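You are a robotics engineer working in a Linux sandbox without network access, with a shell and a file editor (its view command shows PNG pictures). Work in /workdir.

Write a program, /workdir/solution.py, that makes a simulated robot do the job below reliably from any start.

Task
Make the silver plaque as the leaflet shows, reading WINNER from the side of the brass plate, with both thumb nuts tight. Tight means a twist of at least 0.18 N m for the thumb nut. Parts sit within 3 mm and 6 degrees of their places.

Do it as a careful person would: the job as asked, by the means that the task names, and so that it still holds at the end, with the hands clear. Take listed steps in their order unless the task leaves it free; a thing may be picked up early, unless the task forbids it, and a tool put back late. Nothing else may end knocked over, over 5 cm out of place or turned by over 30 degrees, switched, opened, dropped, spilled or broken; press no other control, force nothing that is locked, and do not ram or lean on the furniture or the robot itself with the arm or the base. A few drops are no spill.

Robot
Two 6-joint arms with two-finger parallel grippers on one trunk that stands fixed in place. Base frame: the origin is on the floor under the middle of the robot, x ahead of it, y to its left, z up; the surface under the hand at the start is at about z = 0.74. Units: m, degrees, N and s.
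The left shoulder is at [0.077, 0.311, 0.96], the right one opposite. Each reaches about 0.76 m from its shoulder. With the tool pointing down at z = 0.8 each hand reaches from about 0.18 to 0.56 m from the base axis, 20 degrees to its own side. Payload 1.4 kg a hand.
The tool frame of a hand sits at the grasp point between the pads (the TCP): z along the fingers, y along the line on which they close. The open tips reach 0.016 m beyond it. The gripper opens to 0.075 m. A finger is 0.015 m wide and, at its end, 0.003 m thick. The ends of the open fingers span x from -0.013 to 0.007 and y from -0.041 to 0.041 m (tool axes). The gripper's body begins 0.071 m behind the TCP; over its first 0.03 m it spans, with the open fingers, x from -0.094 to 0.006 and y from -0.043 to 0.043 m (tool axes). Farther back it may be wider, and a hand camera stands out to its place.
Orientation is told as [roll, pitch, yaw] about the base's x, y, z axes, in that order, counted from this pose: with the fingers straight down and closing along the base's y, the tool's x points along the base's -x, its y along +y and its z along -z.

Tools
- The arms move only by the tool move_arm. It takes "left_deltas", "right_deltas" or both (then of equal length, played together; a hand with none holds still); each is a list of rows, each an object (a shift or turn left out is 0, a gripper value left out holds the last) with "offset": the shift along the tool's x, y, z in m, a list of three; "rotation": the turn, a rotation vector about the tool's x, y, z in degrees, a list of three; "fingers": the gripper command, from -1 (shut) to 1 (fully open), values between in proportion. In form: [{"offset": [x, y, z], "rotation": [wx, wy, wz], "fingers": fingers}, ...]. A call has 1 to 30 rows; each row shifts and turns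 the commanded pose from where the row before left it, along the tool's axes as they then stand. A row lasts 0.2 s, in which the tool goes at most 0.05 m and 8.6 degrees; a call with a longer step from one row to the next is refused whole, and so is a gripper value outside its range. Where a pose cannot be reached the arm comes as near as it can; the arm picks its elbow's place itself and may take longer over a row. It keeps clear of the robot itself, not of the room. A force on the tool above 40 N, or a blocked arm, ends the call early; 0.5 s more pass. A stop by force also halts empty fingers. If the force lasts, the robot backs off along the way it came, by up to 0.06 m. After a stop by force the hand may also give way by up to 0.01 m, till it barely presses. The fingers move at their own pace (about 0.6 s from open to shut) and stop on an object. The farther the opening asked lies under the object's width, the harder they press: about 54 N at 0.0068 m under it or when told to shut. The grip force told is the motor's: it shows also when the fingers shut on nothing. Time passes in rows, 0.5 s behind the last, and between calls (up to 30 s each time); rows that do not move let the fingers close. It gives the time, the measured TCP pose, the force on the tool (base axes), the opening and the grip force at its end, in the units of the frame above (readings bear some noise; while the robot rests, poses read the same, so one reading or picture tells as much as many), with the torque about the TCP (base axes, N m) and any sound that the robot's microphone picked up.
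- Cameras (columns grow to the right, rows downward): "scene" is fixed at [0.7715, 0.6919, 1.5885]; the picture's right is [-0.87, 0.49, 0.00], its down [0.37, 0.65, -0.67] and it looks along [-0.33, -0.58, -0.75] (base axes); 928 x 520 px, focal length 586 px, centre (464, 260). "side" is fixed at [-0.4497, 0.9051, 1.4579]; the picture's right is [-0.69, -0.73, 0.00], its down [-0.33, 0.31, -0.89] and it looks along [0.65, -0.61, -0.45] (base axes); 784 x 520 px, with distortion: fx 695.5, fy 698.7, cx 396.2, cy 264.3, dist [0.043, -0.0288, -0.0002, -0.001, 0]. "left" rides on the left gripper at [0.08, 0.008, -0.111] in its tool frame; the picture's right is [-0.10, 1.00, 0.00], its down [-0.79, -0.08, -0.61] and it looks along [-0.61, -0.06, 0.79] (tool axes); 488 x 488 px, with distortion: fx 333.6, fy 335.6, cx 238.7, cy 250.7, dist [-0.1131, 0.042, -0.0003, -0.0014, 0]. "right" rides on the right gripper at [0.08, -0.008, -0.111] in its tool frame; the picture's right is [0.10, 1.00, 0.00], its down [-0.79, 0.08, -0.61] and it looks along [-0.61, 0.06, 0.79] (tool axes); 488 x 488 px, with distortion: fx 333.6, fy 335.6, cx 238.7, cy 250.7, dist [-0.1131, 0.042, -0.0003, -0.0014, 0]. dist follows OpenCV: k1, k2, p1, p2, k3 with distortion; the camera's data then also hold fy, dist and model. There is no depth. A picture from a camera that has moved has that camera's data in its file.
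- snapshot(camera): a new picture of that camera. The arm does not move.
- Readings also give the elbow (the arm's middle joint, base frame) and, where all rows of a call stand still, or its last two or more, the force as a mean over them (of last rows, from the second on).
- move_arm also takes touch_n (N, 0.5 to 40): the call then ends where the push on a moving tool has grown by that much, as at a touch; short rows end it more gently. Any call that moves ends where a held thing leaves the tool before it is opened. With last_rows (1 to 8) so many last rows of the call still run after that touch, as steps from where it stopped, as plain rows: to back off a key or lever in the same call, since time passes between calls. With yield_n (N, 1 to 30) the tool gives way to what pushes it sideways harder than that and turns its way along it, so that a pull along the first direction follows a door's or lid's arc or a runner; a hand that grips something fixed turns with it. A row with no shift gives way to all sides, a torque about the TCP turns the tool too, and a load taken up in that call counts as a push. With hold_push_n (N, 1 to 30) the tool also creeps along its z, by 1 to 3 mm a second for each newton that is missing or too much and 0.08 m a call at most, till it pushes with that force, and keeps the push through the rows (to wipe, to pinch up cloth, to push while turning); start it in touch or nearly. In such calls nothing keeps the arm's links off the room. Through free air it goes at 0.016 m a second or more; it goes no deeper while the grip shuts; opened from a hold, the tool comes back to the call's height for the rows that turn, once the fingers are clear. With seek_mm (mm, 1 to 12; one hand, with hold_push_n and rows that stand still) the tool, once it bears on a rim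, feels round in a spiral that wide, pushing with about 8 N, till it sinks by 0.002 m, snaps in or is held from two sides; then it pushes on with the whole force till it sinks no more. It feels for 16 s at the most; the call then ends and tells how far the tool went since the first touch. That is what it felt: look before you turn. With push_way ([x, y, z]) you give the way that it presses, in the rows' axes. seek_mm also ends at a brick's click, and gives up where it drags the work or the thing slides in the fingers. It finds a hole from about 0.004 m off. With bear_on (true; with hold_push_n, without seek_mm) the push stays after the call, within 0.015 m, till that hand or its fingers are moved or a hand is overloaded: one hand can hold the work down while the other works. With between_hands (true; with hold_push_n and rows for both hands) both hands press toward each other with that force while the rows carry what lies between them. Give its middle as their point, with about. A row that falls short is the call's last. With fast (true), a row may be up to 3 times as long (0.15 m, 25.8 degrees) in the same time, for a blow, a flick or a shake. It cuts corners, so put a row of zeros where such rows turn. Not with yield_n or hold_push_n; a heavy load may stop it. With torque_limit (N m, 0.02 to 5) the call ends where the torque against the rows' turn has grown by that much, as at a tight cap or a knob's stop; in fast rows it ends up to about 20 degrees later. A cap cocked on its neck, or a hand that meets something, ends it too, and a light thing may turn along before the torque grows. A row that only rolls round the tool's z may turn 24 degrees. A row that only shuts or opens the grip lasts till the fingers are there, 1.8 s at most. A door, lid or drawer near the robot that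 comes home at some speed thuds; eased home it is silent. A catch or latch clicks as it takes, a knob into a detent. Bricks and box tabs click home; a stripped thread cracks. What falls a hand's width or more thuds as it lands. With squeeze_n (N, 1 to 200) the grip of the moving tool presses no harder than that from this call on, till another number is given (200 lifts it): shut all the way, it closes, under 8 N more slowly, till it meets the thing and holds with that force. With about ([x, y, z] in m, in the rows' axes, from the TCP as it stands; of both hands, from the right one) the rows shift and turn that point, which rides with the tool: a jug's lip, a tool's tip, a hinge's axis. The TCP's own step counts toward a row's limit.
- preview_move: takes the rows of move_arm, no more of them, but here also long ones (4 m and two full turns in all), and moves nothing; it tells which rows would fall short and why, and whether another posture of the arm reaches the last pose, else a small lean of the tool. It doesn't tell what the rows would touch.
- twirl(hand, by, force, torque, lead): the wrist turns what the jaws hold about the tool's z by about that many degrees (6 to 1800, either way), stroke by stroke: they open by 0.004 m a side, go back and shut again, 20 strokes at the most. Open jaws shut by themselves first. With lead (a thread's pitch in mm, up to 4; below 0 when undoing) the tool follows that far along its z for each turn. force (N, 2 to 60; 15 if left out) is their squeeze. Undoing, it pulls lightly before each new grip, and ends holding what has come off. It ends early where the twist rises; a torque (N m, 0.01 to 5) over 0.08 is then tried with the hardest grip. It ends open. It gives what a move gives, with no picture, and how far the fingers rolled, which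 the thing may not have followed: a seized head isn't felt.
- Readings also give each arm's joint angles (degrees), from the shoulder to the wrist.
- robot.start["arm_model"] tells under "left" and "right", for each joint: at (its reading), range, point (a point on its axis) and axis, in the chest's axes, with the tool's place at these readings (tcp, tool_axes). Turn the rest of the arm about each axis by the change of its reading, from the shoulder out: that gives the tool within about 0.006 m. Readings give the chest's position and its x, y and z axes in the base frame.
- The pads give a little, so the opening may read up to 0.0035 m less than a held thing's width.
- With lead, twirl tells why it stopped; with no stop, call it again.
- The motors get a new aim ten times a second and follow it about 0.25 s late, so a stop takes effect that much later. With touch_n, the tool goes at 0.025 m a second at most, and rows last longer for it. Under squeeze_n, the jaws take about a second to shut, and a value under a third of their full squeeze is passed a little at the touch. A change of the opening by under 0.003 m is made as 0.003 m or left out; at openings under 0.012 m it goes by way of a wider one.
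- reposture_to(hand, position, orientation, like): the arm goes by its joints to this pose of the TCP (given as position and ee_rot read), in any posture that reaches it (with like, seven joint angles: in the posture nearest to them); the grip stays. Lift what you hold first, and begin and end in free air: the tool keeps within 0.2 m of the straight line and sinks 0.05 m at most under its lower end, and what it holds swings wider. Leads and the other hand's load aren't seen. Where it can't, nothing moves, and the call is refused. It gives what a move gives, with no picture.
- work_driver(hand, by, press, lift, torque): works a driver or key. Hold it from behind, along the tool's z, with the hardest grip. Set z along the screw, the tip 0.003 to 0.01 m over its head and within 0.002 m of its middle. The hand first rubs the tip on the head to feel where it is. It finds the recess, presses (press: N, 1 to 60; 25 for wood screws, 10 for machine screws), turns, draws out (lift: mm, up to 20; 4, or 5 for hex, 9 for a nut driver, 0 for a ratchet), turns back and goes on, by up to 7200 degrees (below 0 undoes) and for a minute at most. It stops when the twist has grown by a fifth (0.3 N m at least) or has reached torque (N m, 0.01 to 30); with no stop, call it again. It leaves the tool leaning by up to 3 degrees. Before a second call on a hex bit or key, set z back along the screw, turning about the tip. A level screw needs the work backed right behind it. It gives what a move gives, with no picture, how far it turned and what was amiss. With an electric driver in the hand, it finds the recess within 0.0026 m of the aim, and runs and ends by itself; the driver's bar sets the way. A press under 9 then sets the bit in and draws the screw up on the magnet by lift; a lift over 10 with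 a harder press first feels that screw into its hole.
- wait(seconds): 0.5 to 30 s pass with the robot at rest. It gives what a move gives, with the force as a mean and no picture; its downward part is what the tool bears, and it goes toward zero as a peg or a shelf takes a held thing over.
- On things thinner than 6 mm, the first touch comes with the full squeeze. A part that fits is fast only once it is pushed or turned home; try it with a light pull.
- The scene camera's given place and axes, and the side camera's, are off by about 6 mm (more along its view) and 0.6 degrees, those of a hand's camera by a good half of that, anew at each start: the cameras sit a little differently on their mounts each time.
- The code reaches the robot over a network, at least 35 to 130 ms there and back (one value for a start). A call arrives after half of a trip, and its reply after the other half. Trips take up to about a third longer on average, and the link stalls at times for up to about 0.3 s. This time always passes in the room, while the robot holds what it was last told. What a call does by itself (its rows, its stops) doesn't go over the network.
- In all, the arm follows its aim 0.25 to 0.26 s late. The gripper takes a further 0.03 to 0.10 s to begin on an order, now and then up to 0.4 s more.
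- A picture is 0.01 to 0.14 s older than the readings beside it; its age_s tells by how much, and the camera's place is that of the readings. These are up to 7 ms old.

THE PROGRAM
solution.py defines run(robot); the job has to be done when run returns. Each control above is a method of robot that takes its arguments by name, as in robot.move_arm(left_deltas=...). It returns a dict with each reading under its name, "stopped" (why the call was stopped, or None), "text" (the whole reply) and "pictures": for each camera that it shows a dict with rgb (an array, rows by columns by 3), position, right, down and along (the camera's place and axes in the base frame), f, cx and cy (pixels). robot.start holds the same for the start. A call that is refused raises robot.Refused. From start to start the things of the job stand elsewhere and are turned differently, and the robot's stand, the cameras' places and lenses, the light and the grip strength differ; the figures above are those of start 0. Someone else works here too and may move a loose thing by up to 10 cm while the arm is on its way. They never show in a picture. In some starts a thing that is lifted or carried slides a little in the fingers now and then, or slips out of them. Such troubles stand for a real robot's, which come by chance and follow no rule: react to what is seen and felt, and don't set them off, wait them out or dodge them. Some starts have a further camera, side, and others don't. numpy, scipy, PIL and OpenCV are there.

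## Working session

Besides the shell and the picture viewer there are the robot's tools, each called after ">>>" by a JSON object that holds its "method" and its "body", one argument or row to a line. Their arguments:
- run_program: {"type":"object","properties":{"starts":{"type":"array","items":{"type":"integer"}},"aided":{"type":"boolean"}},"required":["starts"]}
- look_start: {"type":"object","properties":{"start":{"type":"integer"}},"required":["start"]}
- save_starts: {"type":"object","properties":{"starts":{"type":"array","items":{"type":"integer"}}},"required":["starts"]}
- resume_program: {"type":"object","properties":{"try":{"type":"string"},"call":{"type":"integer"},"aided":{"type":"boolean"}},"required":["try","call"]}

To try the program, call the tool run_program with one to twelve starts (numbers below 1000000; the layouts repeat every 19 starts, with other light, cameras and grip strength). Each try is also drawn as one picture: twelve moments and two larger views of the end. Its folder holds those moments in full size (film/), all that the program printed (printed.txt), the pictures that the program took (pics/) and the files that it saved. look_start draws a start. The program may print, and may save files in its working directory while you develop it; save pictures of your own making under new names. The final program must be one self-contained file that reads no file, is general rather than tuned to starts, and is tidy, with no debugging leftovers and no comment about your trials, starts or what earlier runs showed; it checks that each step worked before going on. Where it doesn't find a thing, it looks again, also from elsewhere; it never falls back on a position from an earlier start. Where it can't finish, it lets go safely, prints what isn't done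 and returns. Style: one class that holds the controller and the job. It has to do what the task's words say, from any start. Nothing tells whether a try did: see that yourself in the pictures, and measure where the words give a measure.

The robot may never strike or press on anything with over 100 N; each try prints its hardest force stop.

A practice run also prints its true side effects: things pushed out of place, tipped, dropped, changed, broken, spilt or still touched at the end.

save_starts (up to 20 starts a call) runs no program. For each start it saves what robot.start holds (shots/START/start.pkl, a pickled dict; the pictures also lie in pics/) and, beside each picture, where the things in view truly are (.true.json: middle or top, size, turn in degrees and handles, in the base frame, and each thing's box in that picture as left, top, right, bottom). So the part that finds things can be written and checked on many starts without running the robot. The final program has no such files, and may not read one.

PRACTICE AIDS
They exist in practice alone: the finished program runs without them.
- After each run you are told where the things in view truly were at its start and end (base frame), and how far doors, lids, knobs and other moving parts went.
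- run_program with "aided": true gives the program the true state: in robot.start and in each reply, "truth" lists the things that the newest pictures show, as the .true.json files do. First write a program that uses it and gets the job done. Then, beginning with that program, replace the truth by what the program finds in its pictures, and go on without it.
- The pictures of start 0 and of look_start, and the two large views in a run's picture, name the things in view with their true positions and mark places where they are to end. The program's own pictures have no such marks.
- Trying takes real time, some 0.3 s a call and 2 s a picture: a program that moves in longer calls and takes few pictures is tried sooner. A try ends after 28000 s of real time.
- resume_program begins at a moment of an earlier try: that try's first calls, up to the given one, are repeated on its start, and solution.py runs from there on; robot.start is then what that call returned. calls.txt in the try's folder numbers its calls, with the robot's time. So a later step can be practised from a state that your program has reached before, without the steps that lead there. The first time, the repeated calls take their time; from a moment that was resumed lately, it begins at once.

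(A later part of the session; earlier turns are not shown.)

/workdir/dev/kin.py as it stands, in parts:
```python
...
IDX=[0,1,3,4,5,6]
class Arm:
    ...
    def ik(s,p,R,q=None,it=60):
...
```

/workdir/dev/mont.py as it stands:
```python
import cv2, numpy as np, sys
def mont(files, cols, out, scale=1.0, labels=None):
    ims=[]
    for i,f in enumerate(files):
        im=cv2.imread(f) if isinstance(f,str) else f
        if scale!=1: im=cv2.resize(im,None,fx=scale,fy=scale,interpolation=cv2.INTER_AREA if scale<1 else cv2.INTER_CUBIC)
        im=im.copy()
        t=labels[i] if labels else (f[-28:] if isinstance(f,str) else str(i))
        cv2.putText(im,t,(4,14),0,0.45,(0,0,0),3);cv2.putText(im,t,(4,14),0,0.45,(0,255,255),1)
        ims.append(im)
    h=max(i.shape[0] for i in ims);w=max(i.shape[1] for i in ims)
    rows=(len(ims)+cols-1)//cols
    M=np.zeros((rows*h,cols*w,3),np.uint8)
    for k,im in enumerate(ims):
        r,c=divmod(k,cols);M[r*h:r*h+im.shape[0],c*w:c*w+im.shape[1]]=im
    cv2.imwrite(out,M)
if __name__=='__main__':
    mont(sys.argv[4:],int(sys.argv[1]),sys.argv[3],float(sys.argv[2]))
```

```bash
cd /workdir; cat > solution.py <<'E'
import numpy as np, os, sys, time, pickle
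from scipy.spatial.transform import Rotation as Rot
DOWN=np.diag([-1.,1,-1])
def rv(v): return Rot.from_rotvec(np.asarray(v,float)).as_matrix()
def rx(d): return rv([np.radians(d),0,0])
def ry(d): return rv([0,np.radians(d),0])
def rz(d): return rv([0,0,np.radians(d)])
def rpy(e): return Rot.from_euler('xyz',e,degrees=True).as_matrix()@DOWN
def torpy(R): return Rot.from_matrix(R@DOWN).as_euler('xyz',degrees=True)
def run(robot):
    print(os.getcwd(), os.path.exists('/workdir/dev/kin.py'), os.listdir('.'), [a for a in dir(robot) if not a.startswith('_')])
    st=robot.start
    cmd={h:(np.array(st[h+'_position']),rpy(st[h+'_ee_rot'])) for h in ('left','right')}
    log=[]
    def go(h,p,R,**kw):
        p0,R0=cmd[h];p=np.array(p,float)
        w=Rot.from_matrix(R0.T@R).as_rotvec()
        n=int(max(1,np.ceil(np.linalg.norm(p-p0)/0.03),np.ceil(np.degrees(np.linalg.norm(w))/8)))
        rows=[dict(offset=list((R0@rv(w*i/n)).T@(p-p0)/n),rotation=list(np.degrees(w/n))) for i in range(n)]
        t=time.time()
        r=robot.move_arm(**{h+'_deltas':rows},**kw)
        cmd[h]=(p,R)
        print('GO',h,np.round(p,4),np.round(torpy(R),1),'->',r[h+'_position'],r[h+'_ee_rot'],r[h+'_contact_force'],r['stopped'],list(r['pictures']),r['time'],round(time.time()-t,2))
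        log.append(r)
        return r
    r=go('left',[0.35,0.35,0.95],DOWN); print(r['text']); print(list(r))
    t=time.time();r=robot.snapshot(camera='left'); print(r['text'],list(r),time.time()-t)
    r=go('left',[0.35,0.35,0.95],DOWN)
    r=go('left',[0.35,0.35,0.95],DOWN)
    r=go('left',[0.40,0.315,0.85],DOWN)
    r=go('left',[0.38,0.315,0.80],DOWN)
    r=go('left',[0.45,0.22,0.85],DOWN)
    r=go('left',[0.53,0.22,0.83],DOWN)
    r=go('left',[0.50,0.15,0.90],DOWN)
    r=go('left',[0.50,0.10,0.92],ry(-15)@DOWN)
    r=go('left',[0.56,0.12,0.95],ry(-15)@DOWN)
    r=go('left',[0.45,0.2,0.95],ry(15)@DOWN)
    r=go('right',[0.40,-0.22,0.90],DOWN)
    r=go('right',[0.48,-0.225,0.80],DOWN)
    r=go('right',[0.46,-0.09,0.81],DOWN)
    r=go('right',[0.37,-0.06,0.81],DOWN)
    print(robot.preview_move(right_deltas=[dict(offset=[-0.4,0,0])])['text'])
    pickle.dump(log,open('log.pkl','wb'))
E
```

```text
(no output)
```

>>> {"method": "run_program", "body": {
  "starts": [0],
  "aided": true
}}

```text
start 0: the program ran to its end; ended at 19 s after 17 calls; force stops 0; side effects: none; picture: runs/002_start0/film.png
truly, at the start (base frame, m): backing strip middle [0.458, 0.065, 0.765], turned -90.0 degrees; window strip middle [0.37, 0.065, 0.765], turned -90.0 degrees; star tile middle [0.488, -0.173, 0.759], turned -32.0 degrees; letter w tile middle [0.37, 0.315, 0.759], turned 0.0 degrees; letter i tile middle [0.365, -0.288, 0.759], turned 9.0 degrees; letter n tile middle [0.639, 0.328, 0.759], turned 9.0 degrees; letter n tile middle [0.44, -0.185, 0.759], turned -90.0 degrees; letter e tile middle [0.343, 0.403, 0.759], turned -91.0 degrees; letter r tile middle [0.399, 0.422, 0.759], turned -3.0 degrees; star tile middle [0.71, -0.304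, 0.756], turned -23.0 degrees; thumb nut middle [0.644, 0.376, 0.76], turned 7.0 degrees; thumb nut middle [0.48, -0.225, 0.76], turned 91.0 degrees; letter t tile middle [0.37, -0.185, 0.759], turned -180.0 degrees; letter l tile middle [0.44, 0.315, 0.759], turned -90.0 degrees; strip rest middle [0.415, 0.065, 0.755], turned -90.0 degrees; plaque base middle [0.572, 0.065, 0.775], turned -90.0 degrees
truly, at the end (base frame, m): backing strip middle [0.458, 0.065, 0.765], turned -90.0 degrees; window strip middle [0.37, 0.065, 0.765], turned -90.0 degrees; star tile middle [0.488, -0.173, 0.759], turned -32.0 degrees; letter w tile middle [0.37, 0.315, 0.759], turned 0.0 degrees; letter i tile middle [0.365, -0.288, 0.759], turned 9.0 degrees; letter n tile middle [0.639, 0.328, 0.759], turned 9.0 degrees; letter n tile middle [0.44, -0.185, 0.759], turned -90.0 degrees; letter e tile middle [0.343, 0.403, 0.759], turned -91.0 degrees; letter r tile middle [0.399, 0.422, 0.759], turned -3.0 degrees; star tile middle [0.71, -0.304, 0.756], turned -23.0 degrees; thumb nut middle [0.644, 0.376, 0.76], turned 7.0 degrees; thumb nut middle [0.48, -0.225, 0.76], turned 91.0 degrees; letter t tile middle [0.37, -0.185, 0.759], turned -180.0 degrees; strip rest middle [0.415, 0.065, 0.755], turned -90.0 degrees; plaque base middle [0.572, 0.065, 0.775], turned -90.0 degrees; plaque project board middle [0.59, 0.065, 0.744], turned -90.0 degrees
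ut the tool's z of: [110.0, -130.0]
chest position: [0.0001, 0.0, 0.96]
chest axes: [[1.0, 0.0, 0.0], [0.0, 1.0, 0.0], [0.0, 0.0, 1.0]]
['stopped', 'text', 'time', 'left_position', 'left_ee_rot', 'left_contact_force', 'left_torque', 'left_gripper_width', 'left_finger_force', 'left_joint angles', 'left_elbow', 'right_position', 'right_ee_rot', 'right_contact_force', 'right_torque', 'right_gripper_width', 'right_finger_force', 'right_joint angles', 'right_elbow', "left joints allow a turn about the tool's z of", 'chest position', 'chest axes', 'truth', 'pictures']
taken ['stopped', 'text', 'taken', 'truth', 'pictures'] 1.0980634689331055
GO left [0.35 0.35 0.95] [0. 0. 0.] -> [0.3437, 0.3502, 0.9502] [0.0, 0.5, -0.1] [-2.6, -1.0, -0.5] None [] 2.4 0.61
GO left [0.35 0.35 0.95] [0. 0. 0.] -> [0.3438, 0.3502, 0.9502] [0.0, 0.5, -0.1] [-3.2, -0.4, -1.4] None [] 3.2 0.55
GO left [0.4   0.315 0.85 ] [0. 0. 0.] -> [0.3967, 0.3158, 0.852] [0.0, 0.5, -0.2] [-3.7, -0.7, 0.7] None [] 4.5 1.05
GO left [0.38  0.315 0.8  ] [0. 0. 0.] -> [0.3852, 0.3159, 0.8044] [0.1, -0.6, -0.2] [1.8, -0.3, 0.7] None [] 5.5 0.72
GO left [0.45 0.22 0.85] [0. 0. 0.] -> [0.4501, 0.2225, 0.8516] [-0.1, -0.4, -0.2] [-5.1, 2.1, -0.6] None [] 7.0 1.82
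GO left [0.53 0.22 0.83] [0. 0. 0.] -> [0.5264, 0.2178, 0.8339] [0.0, 0.1, 0.2] [-7.6, 0.1, -0.1] None [] 8.2 0.97
GO left [0.5  0.15 0.9 ] [0. 0. 0.] -> [0.5039, 0.1649, 0.8812] [0.0, 0.1, -0.4] [4.3, -0.4, 0.3] None [] 9.6 1.14
GO left [0.5  0.1  0.92] [  0. -15.   0.] -> [0.5008, 0.1135, 0.8974] [-0.2, -14.2, -0.3] [-1.9, 1.3, -1.0] None [] 10.5 0.84
GO left [0.56 0.12 0.95] [  0. -15.   0.] -> [0.5399, 0.1279, 0.9332] [-0.3, -15.7, 0.5] [-0.5, -0.2, 0.0] None [] 11.7 1.13
GO left [0.45 0.2  0.95] [ 0. 15.  0.] -> [0.4977, 0.1583, 0.9185] [0.5, -3.4, 0.3] [7.9, -2.5, 1.2] None [] 12.9 0.85
GO right [ 0.4  -0.22  0.9 ] [0. 0. 0.] -> [0.3958, -0.2173, 0.9034] [0.4, 0.3, -0.1] [-5.3, -0.4, -1.0] None [] 14.4 1.28
GO right [ 0.48  -0.225  0.8  ] [0. 0. 0.] -> [0.4791, -0.224, 0.8041] [0.4, 0.0, -0.2] [-7.0, -1.6, -0.4] None [] 16.0 1.34
GO right [ 0.46 -0.09  0.81] [0. 0. 0.] -> [0.4597, -0.0916, 0.8125] [0.7, -0.4, 0.2] [-5.1, -3.5, -0.7] None [] 17.6 1.86
GO right [ 0.37 -0.06  0.81] [0. 0. 0.] -> [0.3696, -0.0619, 0.8059] [-0.1, 1.0, 0.1] [5.5, 3.7, -0.7] None [] 18.9 1.08
right hand would fall short: row 1 (row 1: the arm can't take that pose from this posture; short by 0.283 m and 0.0 degrees; no clear posture reaches the last pose from here)
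```

```bash
cd /workdir; ls -R runs | head -60; head -c 2500 runs/002_start0/printed.txt; cat runs/002_start0/calls.txt
```

```text
runs:
002_start0

runs/002_start0:
calls.txt
film
film.png
log.pkl
pics
printed.txt
solution.py

runs/002_start0/film:
00_0s.png
01_0s.png
02_5s.png
03_5s.png
04_5s.png
05_11s.png
06_11s.png
07_16s.png
08_16s.png
09_16s.png
10_19s.png
11_19s.png

runs/002_start0/pics:
000_left.json
000_left.png
000_right.json
000_right.png
000_scene.json
000_scene.png
000_side.json
000_side.png
002_left.json
002_left.png
/workdir/runs/002_start0 True ['.link', 'solution.py', 'printed.txt', 'pics'] ['Refused', 'start']
GO left [0.35 0.35 0.95] [0. 0. 0.] -> [0.3437, 0.3503, 0.9501] [0.0, 0.5, -0.1] [-4.3, 0.2, -2.9] None [] 1.6 1.34
time: 1.6
left_position: [0.3437, 0.3503, 0.9501]
left_ee_rot: [0.0, 0.5, -0.1]
left_contact_force: [-4.3, 0.2, -2.9]
left_torque: [0.03, 0.09, -0.02]
left_gripper_width: 0.0751
left_finger_force: 0.0
left_joint angles: [-8.7, 13.8, 0.0, 96.0, 70.8, 90.1, -8.8]
left_elbow: [0.142, 0.3121, 1.2159]
right_position: [0.2946, -0.1568, 0.9728]
right_ee_rot: [0.6, 0.0, 0.0]
right_contact_force: [0.6, -0.7, 0.1]
right_torque: [-0.02, 0.0, 0.0]
right_gripper_width: 0.0751
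right_finger_force: 0.1
right_joint angles: [26.9, 8.7, 0.0, 96.8, 74.2, 89.4, 26.9]
right_elbow: [0.113, -0.2734, 1.2212]
left joints allow a turn about the tool's z of: [110.0, -130.0]
chest position: [0.0001, 0.0, 0.96]
chest axes: [[1.0, 0.0, 0.0], [0.0, 1.0, 0.0], [0.0, 0.0, 1.0]]
['stopped', 'text', 'time', 'left_position', 'left_ee_rot', 'left_contact_force', 'left_torque', 'left_gripper_width', 'left_finger_force', 'left_joint angles', 'left_elbow', 'right_position', 'right_ee_rot', 'right_contact_force', 'right_torque', 'right_gripper_width', 'right_finger_force', 'right_joint angles', 'right_elbow', "left joints allow a turn about the tool's z of", 'chest position', 'chest axes', 'truth', 'pictures']
taken ['stopped', 'text', 'taken', 'truth', 'pictures'] 1.0980634689331055
GO left [0.35 0.35 0.95] [0. 0. 0.] -> [0.3437, 0.3502, 0.9502] [0.0, 0.5, -0.1] [-2.6, -1.0, -0.5] None [] 2.4 0.61
GO left [0.35 0.35 0.95] [0. 0. 0.] -> [0.3438, 0.3502, 0.9502] [0.0, 0.5, -0.1] [-3.2, -0.4, -1.4] None [] 3.2 0.55
GO left [0.4   0.315 0.85 ] [0. 0. 0.] -> [0.3967, 0.3158, 0.852] [0.0, 0.5, -0.2] [-3.7, -0.7, 0.7] None [] 4.5 1.05
GO left [0.38  0.315 0.8  ] [0. 0. 0.] -> [0.3852, 0.3159, 0.8044] [0.1, -0.6, -0.2] [1.8, -0.3, 0.7] None [] 5.5 0.72
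GO left [0.45 0.22 0.85] [0. 0. 0.] -> [0.4501, 0.2225, 0.8516] [-0.1, -0.4, -0.2] [-5.1, 2.1, -0.6] None [] 7.0 1.82
GO left [0.53 0.22 0.83] [0. 0. 0.] -> [0.5264, 0.2178, 0.8339] [0.0, 0.1, 0.2] [-7.6, 0.1, -0.1] None [] 8.2 0.97
GO left [0.5  0.15 0.9 ] [0. 0. 0.] -> [0.5039, 0.1649, 0.8812] [0.0, 0.1, -0.4] [4.3, -0.4, 0.3] None [] 9.6 1.14
GO left [0.5  0.1  0.92] [  0. -15.   0.] -> [0.5008, 0.1135, 0.8974] [-0.2, -14.2, -0.3] [-1.9, 1.3, -1.0] None [] 10.5 0.84
GO left [0.56 0.12 0.95] [  0. -15.   0.] -> [0.5399, 0.1279, 0.9332] [-0.3, 1 1.6 s move_arm
2 1.6 s snapshot
3 2.4 s move_arm
4 3.2 s move_arm
5 4.5 s move_arm
6 5.5 s move_arm
7 7.0 s move_arm
8 8.2 s move_arm
9 9.6 s move_arm
10 10.5 s move_arm
11 11.7 s move_arm
12 12.9 s move_arm
13 14.4 s move_arm
14 16.0 s move_arm
15 17.6 s move_arm
16 18.9 s move_arm
17 19.0 s preview_move
```

```bash
cd /workdir/dev; cat > lib.py <<'E'
import numpy as np, pickle, time
from kin import *
np.set_printoptions(precision=4,suppress=True,linewidth=170)
class Bot:
    def __init__(s,robot):
        s.robot=robot; s.r=robot.start; st=robot.start
        if 'arm_model' not in st: st=pickle.load(open('/workdir/shots/0/start.pkl','rb'))
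        s.arm={h:Arm(st,h) for h in ('left','right')}
        s.cmd={h:s.pose(h) for h in s.arm}
        s.log=[dict(kind='start',r={k:v for k,v in robot.start.items() if k!='pictures'})]; s.n=0; s.truth=robot.start.get('truth')
    def pose(s,h): return np.array(s.r[h+'_position']),rpy(s.r[h+'_ee_rot'])
    def q(s,h): return np.array(s.r[h+'_joint angles'])[IDX]
    def call(s,name,**kw):
        r=getattr(s.robot,name)(**kw); s.n+=1
        if 'time' in r: s.r=r
        if 'truth' in r: s.truth=r['truth']
        s.log.append(dict(kind=name,n=s.n,kw=kw,r={k:v for k,v in r.items() if k!='pictures'},state={k:v for k,v in s.r.items() if k not in('pictures','truth','text','arm_model')},cmd=dict(s.cmd)))
        return r
    def rows(s,h,p,R,step=0.03,ang=8,n=None,fingers=None):
        p0,R0=s.cmd[h];p=np.array(p,float)
        w=Rot.from_matrix(R0.T@R).as_rotvec()
        n=n or int(max(1,np.ceil(np.linalg.norm(p-p0)/step),np.ceil(np.degrees(np.linalg.norm(w))/ang)))
        rows=[dict(offset=list((R0@rv(w*i/n)).T@(p-p0)/n),rotation=list(np.degrees(w/n))) for i in range(n)]
        if fingers is not None:
            for x in rows:x['fingers']=fingers
        s.cmd[h]=(p,R)
        return rows
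    def go(s,h,p,R,step=0.03,ang=8,n=None,fingers=None,quiet=False,**kw):
        q,e=s.arm[h].ik(np.array(p,float),R,s.q(h))
        if e>5e-4: print('UNREACH',h,p,e); return None
        rows=s.rows(h,p,R,step,ang,n,fingers)
        for k in range(0,len(rows),30): r=s.call('move_arm',**{h+'_deltas':rows[k:k+30]},**kw)
        s.log[-1]['qcmd']=q
        if not quiet: print(s.n,h,np.round(p,4),np.round(torpy(R),1),'->',r[h+'_position'],r[h+'_ee_rot'],r[h+'_contact_force'],r[h+'_gripper_width'],r['stopped'],'dq',np.round(s.q(h)-q,2))
        return r
    def grip(s,h,f,**kw):
        r=s.call('move_arm',**{h+'_deltas':[dict(fingers=f)]},**kw); print(s.n,'grip',f,r[h+'_gripper_width'],r[h+'_finger_force'],r[h+'_position'],r[h+'_contact_force'],r['stopped']); return r
    def snap(s,c): return s.call('snapshot',camera=c)['pictures'][c]
    def save(s): pickle.dump(s.log,open('log.pkl','wb'))
E
cd ..; cat > solution.py <<'E'
import sys; sys.path.insert(0,'/workdir/dev')
from lib import *
def run(robot):
    b=Bot(robot)
    def v(h,p,R,f=None):
        if b.go(h,p,R,fingers=f): b.snap(h)
    v('left',[0.30,0.35,0.93],DOWN)
    v('left',[0.37,0.315,0.80],DOWN)
    v('left',[0.44,0.315,0.80],DOWN)
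    v('left',[0.40,0.42,0.80],DOWN)
    v('left',[0.37,0.20,0.81],DOWN)
    v('left',[0.37,0.10,0.81],DOWN)
    v('left',[0.45,0.22,0.81],DOWN)
    v('left',[0.53,0.22,0.83],DOWN)
    v('left',[0.57,0.227,0.825],ry(-15)@DOWN)
    v('left',[0.60,0.376,0.80],ry(-30)@DOWN)
    v('left',[0.63,0.33,0.80],ry(-30)@DOWN)
    v('left',[0.57,0.15,0.92],ry(-30)@DOWN)
    v('left',[0.60,0.10,0.92],ry(-45)@DOWN)
    v('left',[0.42,0.15,0.88],ry(10)@DOWN,-1)
    v('left',[0.35,0.25,0.88],ry(15)@DOWN)
    v('left',[0.30,0.35,0.93],DOWN)
    v('right',[0.36,-0.22,0.90],DOWN)
    v('right',[0.48,-0.225,0.80],DOWN)
    v('right',[0.48,-0.18,0.80],DOWN)
    v('right',[0.37,-0.19,0.80],DOWN)
    v('right',[0.365,-0.288,0.80],DOWN)
    v('right',[0.46,-0.09,0.81],DOWN)
    v('right',[0.37,-0.06,0.81],DOWN)
    v('right',[0.45,-0.0,0.83],rz(90)@DOWN)
    v('right',[0.55,-0.15,0.83],rz(90)@DOWN)
    v('right',[0.55,-0.2,0.83],rz(0)@ry(-20)@DOWN)
    v('right',[0.68,-0.3,0.81],rz(0)@ry(-40)@DOWN)
    b.snap('scene');b.snap('side')
    b.save()
E
```

```text
(no output)
```

>>> {"method": "run_program", "body": {
  "starts": [0],
  "aided": true
}}

```text
start 0: the program ran to its end; ended at 45 s after 54 calls; force stops 0; side effects: none; picture: runs/003_start0/film.png
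truly, at the start (base frame, m): backing strip middle [0.458, 0.065, 0.765], turned -90.0 degrees; window strip middle [0.37, 0.065, 0.765], turned -90.0 degrees; star tile middle [0.488, -0.173, 0.759], turned -32.0 degrees; letter w tile middle [0.37, 0.315, 0.759], turned 0.0 degrees; letter i tile middle [0.365, -0.288, 0.759], turned 9.0 degrees; letter n tile middle [0.639, 0.328, 0.759], turned 9.0 degrees; letter n tile middle [0.44, -0.185, 0.759], turned -90.0 degrees; letter e tile middle [0.343, 0.403, 0.759], turned -91.0 degrees; letter r tile middle [0.399, 0.422, 0.759], turned -3.0 degrees; star tile middle [0.71, -0.304, 0.756], turned -23.0 degrees; thumb nut middle [0.644, 0.376, 0.76], turned 7.0 degrees; thumb nut middle [0.48, -0.225, 0.76], turned 91.0 degrees; letter t tile middle [0.37, -0.185, 0.759], turned -180.0 degrees; letter l tile middle [0.44, 0.315, 0.759], turned -90.0 degrees; strip rest middle [0.415, 0.065, 0.755], turned -90.0 degrees; plaque base middle [0.572, 0.065, 0.775], turned -90.0 degrees
truly, at the end (base frame, m): backing strip middle [0.458, 0.066, 0.765], turned -90.0 degrees; window strip middle [0.37, 0.066, 0.765], turned -90.0 degrees; star tile middle [0.488, -0.172, 0.759], turned -32.0 degrees; letter w tile middle [0.37, 0.316, 0.759], turned 0.0 degrees; letter i tile middle [0.365, -0.288, 0.759], turned 9.0 degrees; letter n tile middle [0.641, 0.337, 0.759], turned -2.0 degrees; letter n tile middle [0.44, -0.184, 0.759], turned -90.0 degrees; letter e tile middle [0.343, 0.404, 0.759], turned -91.0 degrees; letter r tile middle [0.399, 0.423, 0.759], turned -3.0 degrees; star tile middle [0.71, -0.304, 0.756], turned -23.0 degrees; thumb nut middle [0.644, 0.377, 0.76], turned 7.0 degrees; thumb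 nut middle [0.48, -0.224, 0.76], turned 91.0 degrees; letter l tile middle [0.44, 0.316, 0.759], turned -90.0 degrees; yellow t-shirt middle [0.67, -0.575, 0.762], its own corners (two of the hem, then the upper outer ends) [[0.62, -0.598, 0.743], [0.674, -0.569, 0.742], [0.703, -0.637, 0.741], [0.626, -0.46, 0.741]], the middle of its top edge [0.715, -0.54, 0.742], 22% lying open; letter t tile middle [0.37, -0.184, 0.759], turned -180.0 degrees; strip rest middle [0.415, 0.066, 0.755], turned -90.0 degrees
.7, -29.7, 0.0] [-7.5, 0.2, -0.1] 0.0751 None dq [-0.46 -0.77  0.35  0.67 -0.97 -0.38]
23 left [0.57 0.15 0.92] [  0. -30.   0.] -> [0.5683, 0.1508, 0.9087] [0.0, -28.6, -0.5] [-1.4, 1.2, -2.4] 0.0751 None dq [-0.21  1.07  0.33 -0.11 -0.73 -0.42]
25 left [0.6  0.1  0.92] [  0. -45.   0.] -> [0.5988, 0.1006, 0.9137] [0.1, -44.1, -0.3] [7.2, -4.3, 0.2] 0.0751 None dq [-0.12  0.53  0.06  0.27 -0.47 -0.12]
27 left [0.42 0.15 0.88] [ 0. 10.  0.] -> [0.4223, 0.1485, 0.8838] [0.0, 9.0, 0.0] [1.4, -1.2, 1.0] 0.0 None dq [ 0.23 -0.53 -0.26 -0.17  0.37  0.22]
29 left [0.35 0.25 0.88] [ 0. 15.  0.] -> [0.3514, 0.2484, 0.8792] [-0.1, 15.9, 0.2] [0.3, -0.7, 0.4] 0.0 None dq [ 0.08  1.22 -1.35  0.95 -0.34  0.26]
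31 left [0.3  0.35 0.93] [0. 0. 0.] -> [0.3029, 0.3479, 0.9318] [-0.3, 0.5, 0.5] [3.3, 0.0, 0.9] 0.0 None dq [ 0.35  0.96 -1.42  0.95 -0.2   0.77]
33 right [ 0.36 -0.22  0.9 ] [0. 0. 0.] -> [0.3586, -0.2175, 0.9036] [0.4, -0.4, -0.1] [-0.2, 0.5, 1.1] 0.0751 None dq [ 0.32 -0.74  0.08  0.16 -0.3   0.41]
35 right [ 0.48  -0.225  0.8  ] [0. 0. 0.] -> [0.4781, -0.2206, 0.8022] [0.4, -0.7, -0.2] [-8.3, -0.8, 1.0] 0.0751 None dq [ 0.44 -1.21  1.64 -1.13 -0.3   0.62]
37 right [ 0.48 -0.18  0.8 ] [0. 0. 0.] -> [0.4827, -0.1791, 0.8037] [0.4, -0.7, 0.2] [-5.4, -1.5, 0.4] 0.0751 None dq [ 0.01 -0.4  -0.14 -0.15 -0.3  -0.2 ]
39 right [ 0.37 -0.19  0.8 ] [0. 0. 0.] -> [0.3708, -0.1901, 0.7943] [0.1, 0.7, 0.1] [3.7, 0.9, -0.8] 0.0751 None dq [-0.15  1.53 -0.79 -0.04 -0.3  -0.26]
41 right [ 0.365 -0.288  0.8  ] [0. 0. 0.] -> [0.3616, -0.2835, 0.7963] [0.2, 0.7, -0.2] [3.3, 0.7, -1.1] 0.0751 None dq [ 0.65  0.54  0.41 -0.24 -0.3   0.84]
43 right [ 0.46 -0.09  0.81] [0. 0. 0.] -> [0.459, -0.0924, 0.8156] [0.6, -0.6, 0.1] [-5.5, -2.8, -0.3] 0.0751 None dq [-0.3  -1.91  2.14 -1.02 -0.3  -0.42]
45 right [ 0.37 -0.06  0.81] [0. 0. 0.] -> [0.369, -0.0633, 0.8063] [-0.2, 0.9, 0.1] [5.3, 2.7, -1.8] 0.0751 None dq [-0.43  0.61 -0.08  0.27 -0.3  -0.45]
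47 right [ 0.45 -0.    0.83] [ 0.  0. 90.] -> [0.4515, -0.0002, 0.8339] [-0.6, -0.8, 89.3] [-4.5, -3.7, 0.0] 0.0751 None dq [-0.21 -1.43  1.85 -1.41 -0.2   0.48]
UNREACH right [0.55, -0.15, 0.83] 0.0027419778660007672
49 right [ 0.55 -0.2   0.83] [  0. -20.   0.] -> [0.548, -0.1986, 0.8249] [-0.1, -18.9, 0.8] [4.4, 1.9, 0.3] 0.0751 None dq [ 0.11  1.08 -0.8   0.82 -0.34 -0.6 ]
51 right [ 0.68 -0.3   0.81] [  0. -40.   0.] -> [0.6805, -0.2983, 0.817] [-0.2, -40.2, -0.1] [2.5, 1.4, -0.1] 0.0751 None dq [ 0.32 -0.5  -0.5   0.9   0.5   0.31]
```

```bash
cd /workdir; head -12 runs/003_start0/printed.txt; cd runs/003_start0/pics; ls | grep png | tr '\n' ' '; python3 /workdir/dev/mont.py 4 1 /workdir/tmp/a.png $(ls 0[0-3]*_left.png | tail -n +2 | head -16);  python3 /workdir/dev/mont.py 4 1 /workdir/tmp/b.png $(ls 0[3-5]*_right.png)
```

```text
1 left [0.3  0.35 0.93] [0. 0. 0.] -> [0.2998, 0.3516, 0.9342] [0.2, -0.6, -0.1] [-1.2, 1.1, -0.5] 0.0751 None dq [-0.25 -0.73 -0.32  0.45  0.1  -0.33]
3 left [0.37  0.315 0.8  ] [0. 0. 0.] -> [0.3662, 0.3166, 0.8014] [0.1, 0.4, -0.1] [-2.9, 0.2, 0.8] 0.0751 None dq [-0.31 -0.53  0.55  0.37  0.1  -0.39]
5 left [0.44  0.315 0.8  ] [0. 0. 0.] -> [0.4374, 0.3162, 0.8026] [0.1, -0.4, -0.1] [-4.2, -0.2, 0.2] 0.0751 None dq [-0.21 -1.24  1.4  -0.56  0.1  -0.29]
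7 left [0.4  0.42 0.8 ] [0. 0. 0.] -> [0.4003, 0.4176, 0.7958] [-0.1, 0.8, 0.3] [1.3, 0.1, 0.2] 0.0751 None dq [ 0.32  1.05 -0.71  0.36  0.1   0.64]
9 left [0.37 0.2  0.81] [0. 0. 0.] -> [0.3671, 0.2007, 0.8059] [0.2, 0.7, -0.2] [-1.2, 0.8, -1.4] 0.0751 None dq [-0.    0.57  0.38 -0.16  0.   -0.18]
11 left [0.37 0.1  0.81] [0. 0. 0.] -> [0.3704, 0.1014, 0.814] [-0.3, -0.4, -0.1] [-4.2, 2.7, -0.5] 0.0751 None dq [-0.29 -0.93  0.49 -0.17 -0.1  -0.37]
13 left [0.45 0.22 0.81] [0. 0. 0.] -> [0.4469, 0.2192, 0.8141] [-0.1, -0.4, 0.4] [-7.0, 1.4, -0.4] 0.0751 None dq [ 0.12 -1.47  1.52 -0.56  0.    0.45]
15 left [0.53 0.22 0.83] [0. 0. 0.] -> [0.5269, 0.2195, 0.8358] [0.0, 0.1, 0.3] [-4.0, -0.1, 0.0] 0.0751 None dq [ 0.02 -1.93  2.52 -0.59  0.    0.44]
17 left [0.57  0.227 0.825] [  0. -15.   0.] -> [0.5632, 0.2257, 0.8132] [-0.4, -13.3, 0.3] [5.9, -0.4, -0.7] 0.0751 None dq [ 0.01  0.72  1.17 -0.25 -0.5   0.31]
19 left [0.6   0.376 0.8  ] [  0. -30.   0.] -> [0.5959, 0.3291, 0.796] [-9.1, -28.4, -0.3] [1.2, -4.9, 4.9] 0.0751 None dq [ 2.29  0.66 -0.49  2.24 -7.85  1.46]
21 left [0.63 0.33 0.8 ] [  0. -30.   0.] -> [0.6272, 0.3316, 0.8042] [-0.7, -29.7, 0.0] [-7.5, 0.2, -0.1] 0.0751 None dq [-0.46 -0.77  0.35  0.67 -0.97 -0.38]
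23 left [0.57 0.15 0.92] [  0. -30.   0.] -> [0.5683, 0.1508, 0.9087] [0.0, -28.6, -0.5] [-1.4, 1.2, -2.4] 0.0751 None dq [-0.21  1.07  0.33 -0.11 -0.73 -0.42]
000_left.png 000_right.png 000_scene.png 000_side.png 002_left.png 004_left.png 006_left.png 009_left.png 011_left.png 013_left.png 016_left.png 018_left.png 020_left.png 022_left.png 025_left.png 027_left.png 029_left.png 032_left.png 034_left.png 036_left.png 038_right.png 041_right.png 043_right.png 045_right.png 047_right.png 050_right.png 052_right.png 054_right.png 057_right.png 059_right.png 060_scene.png 061_side.png 
```

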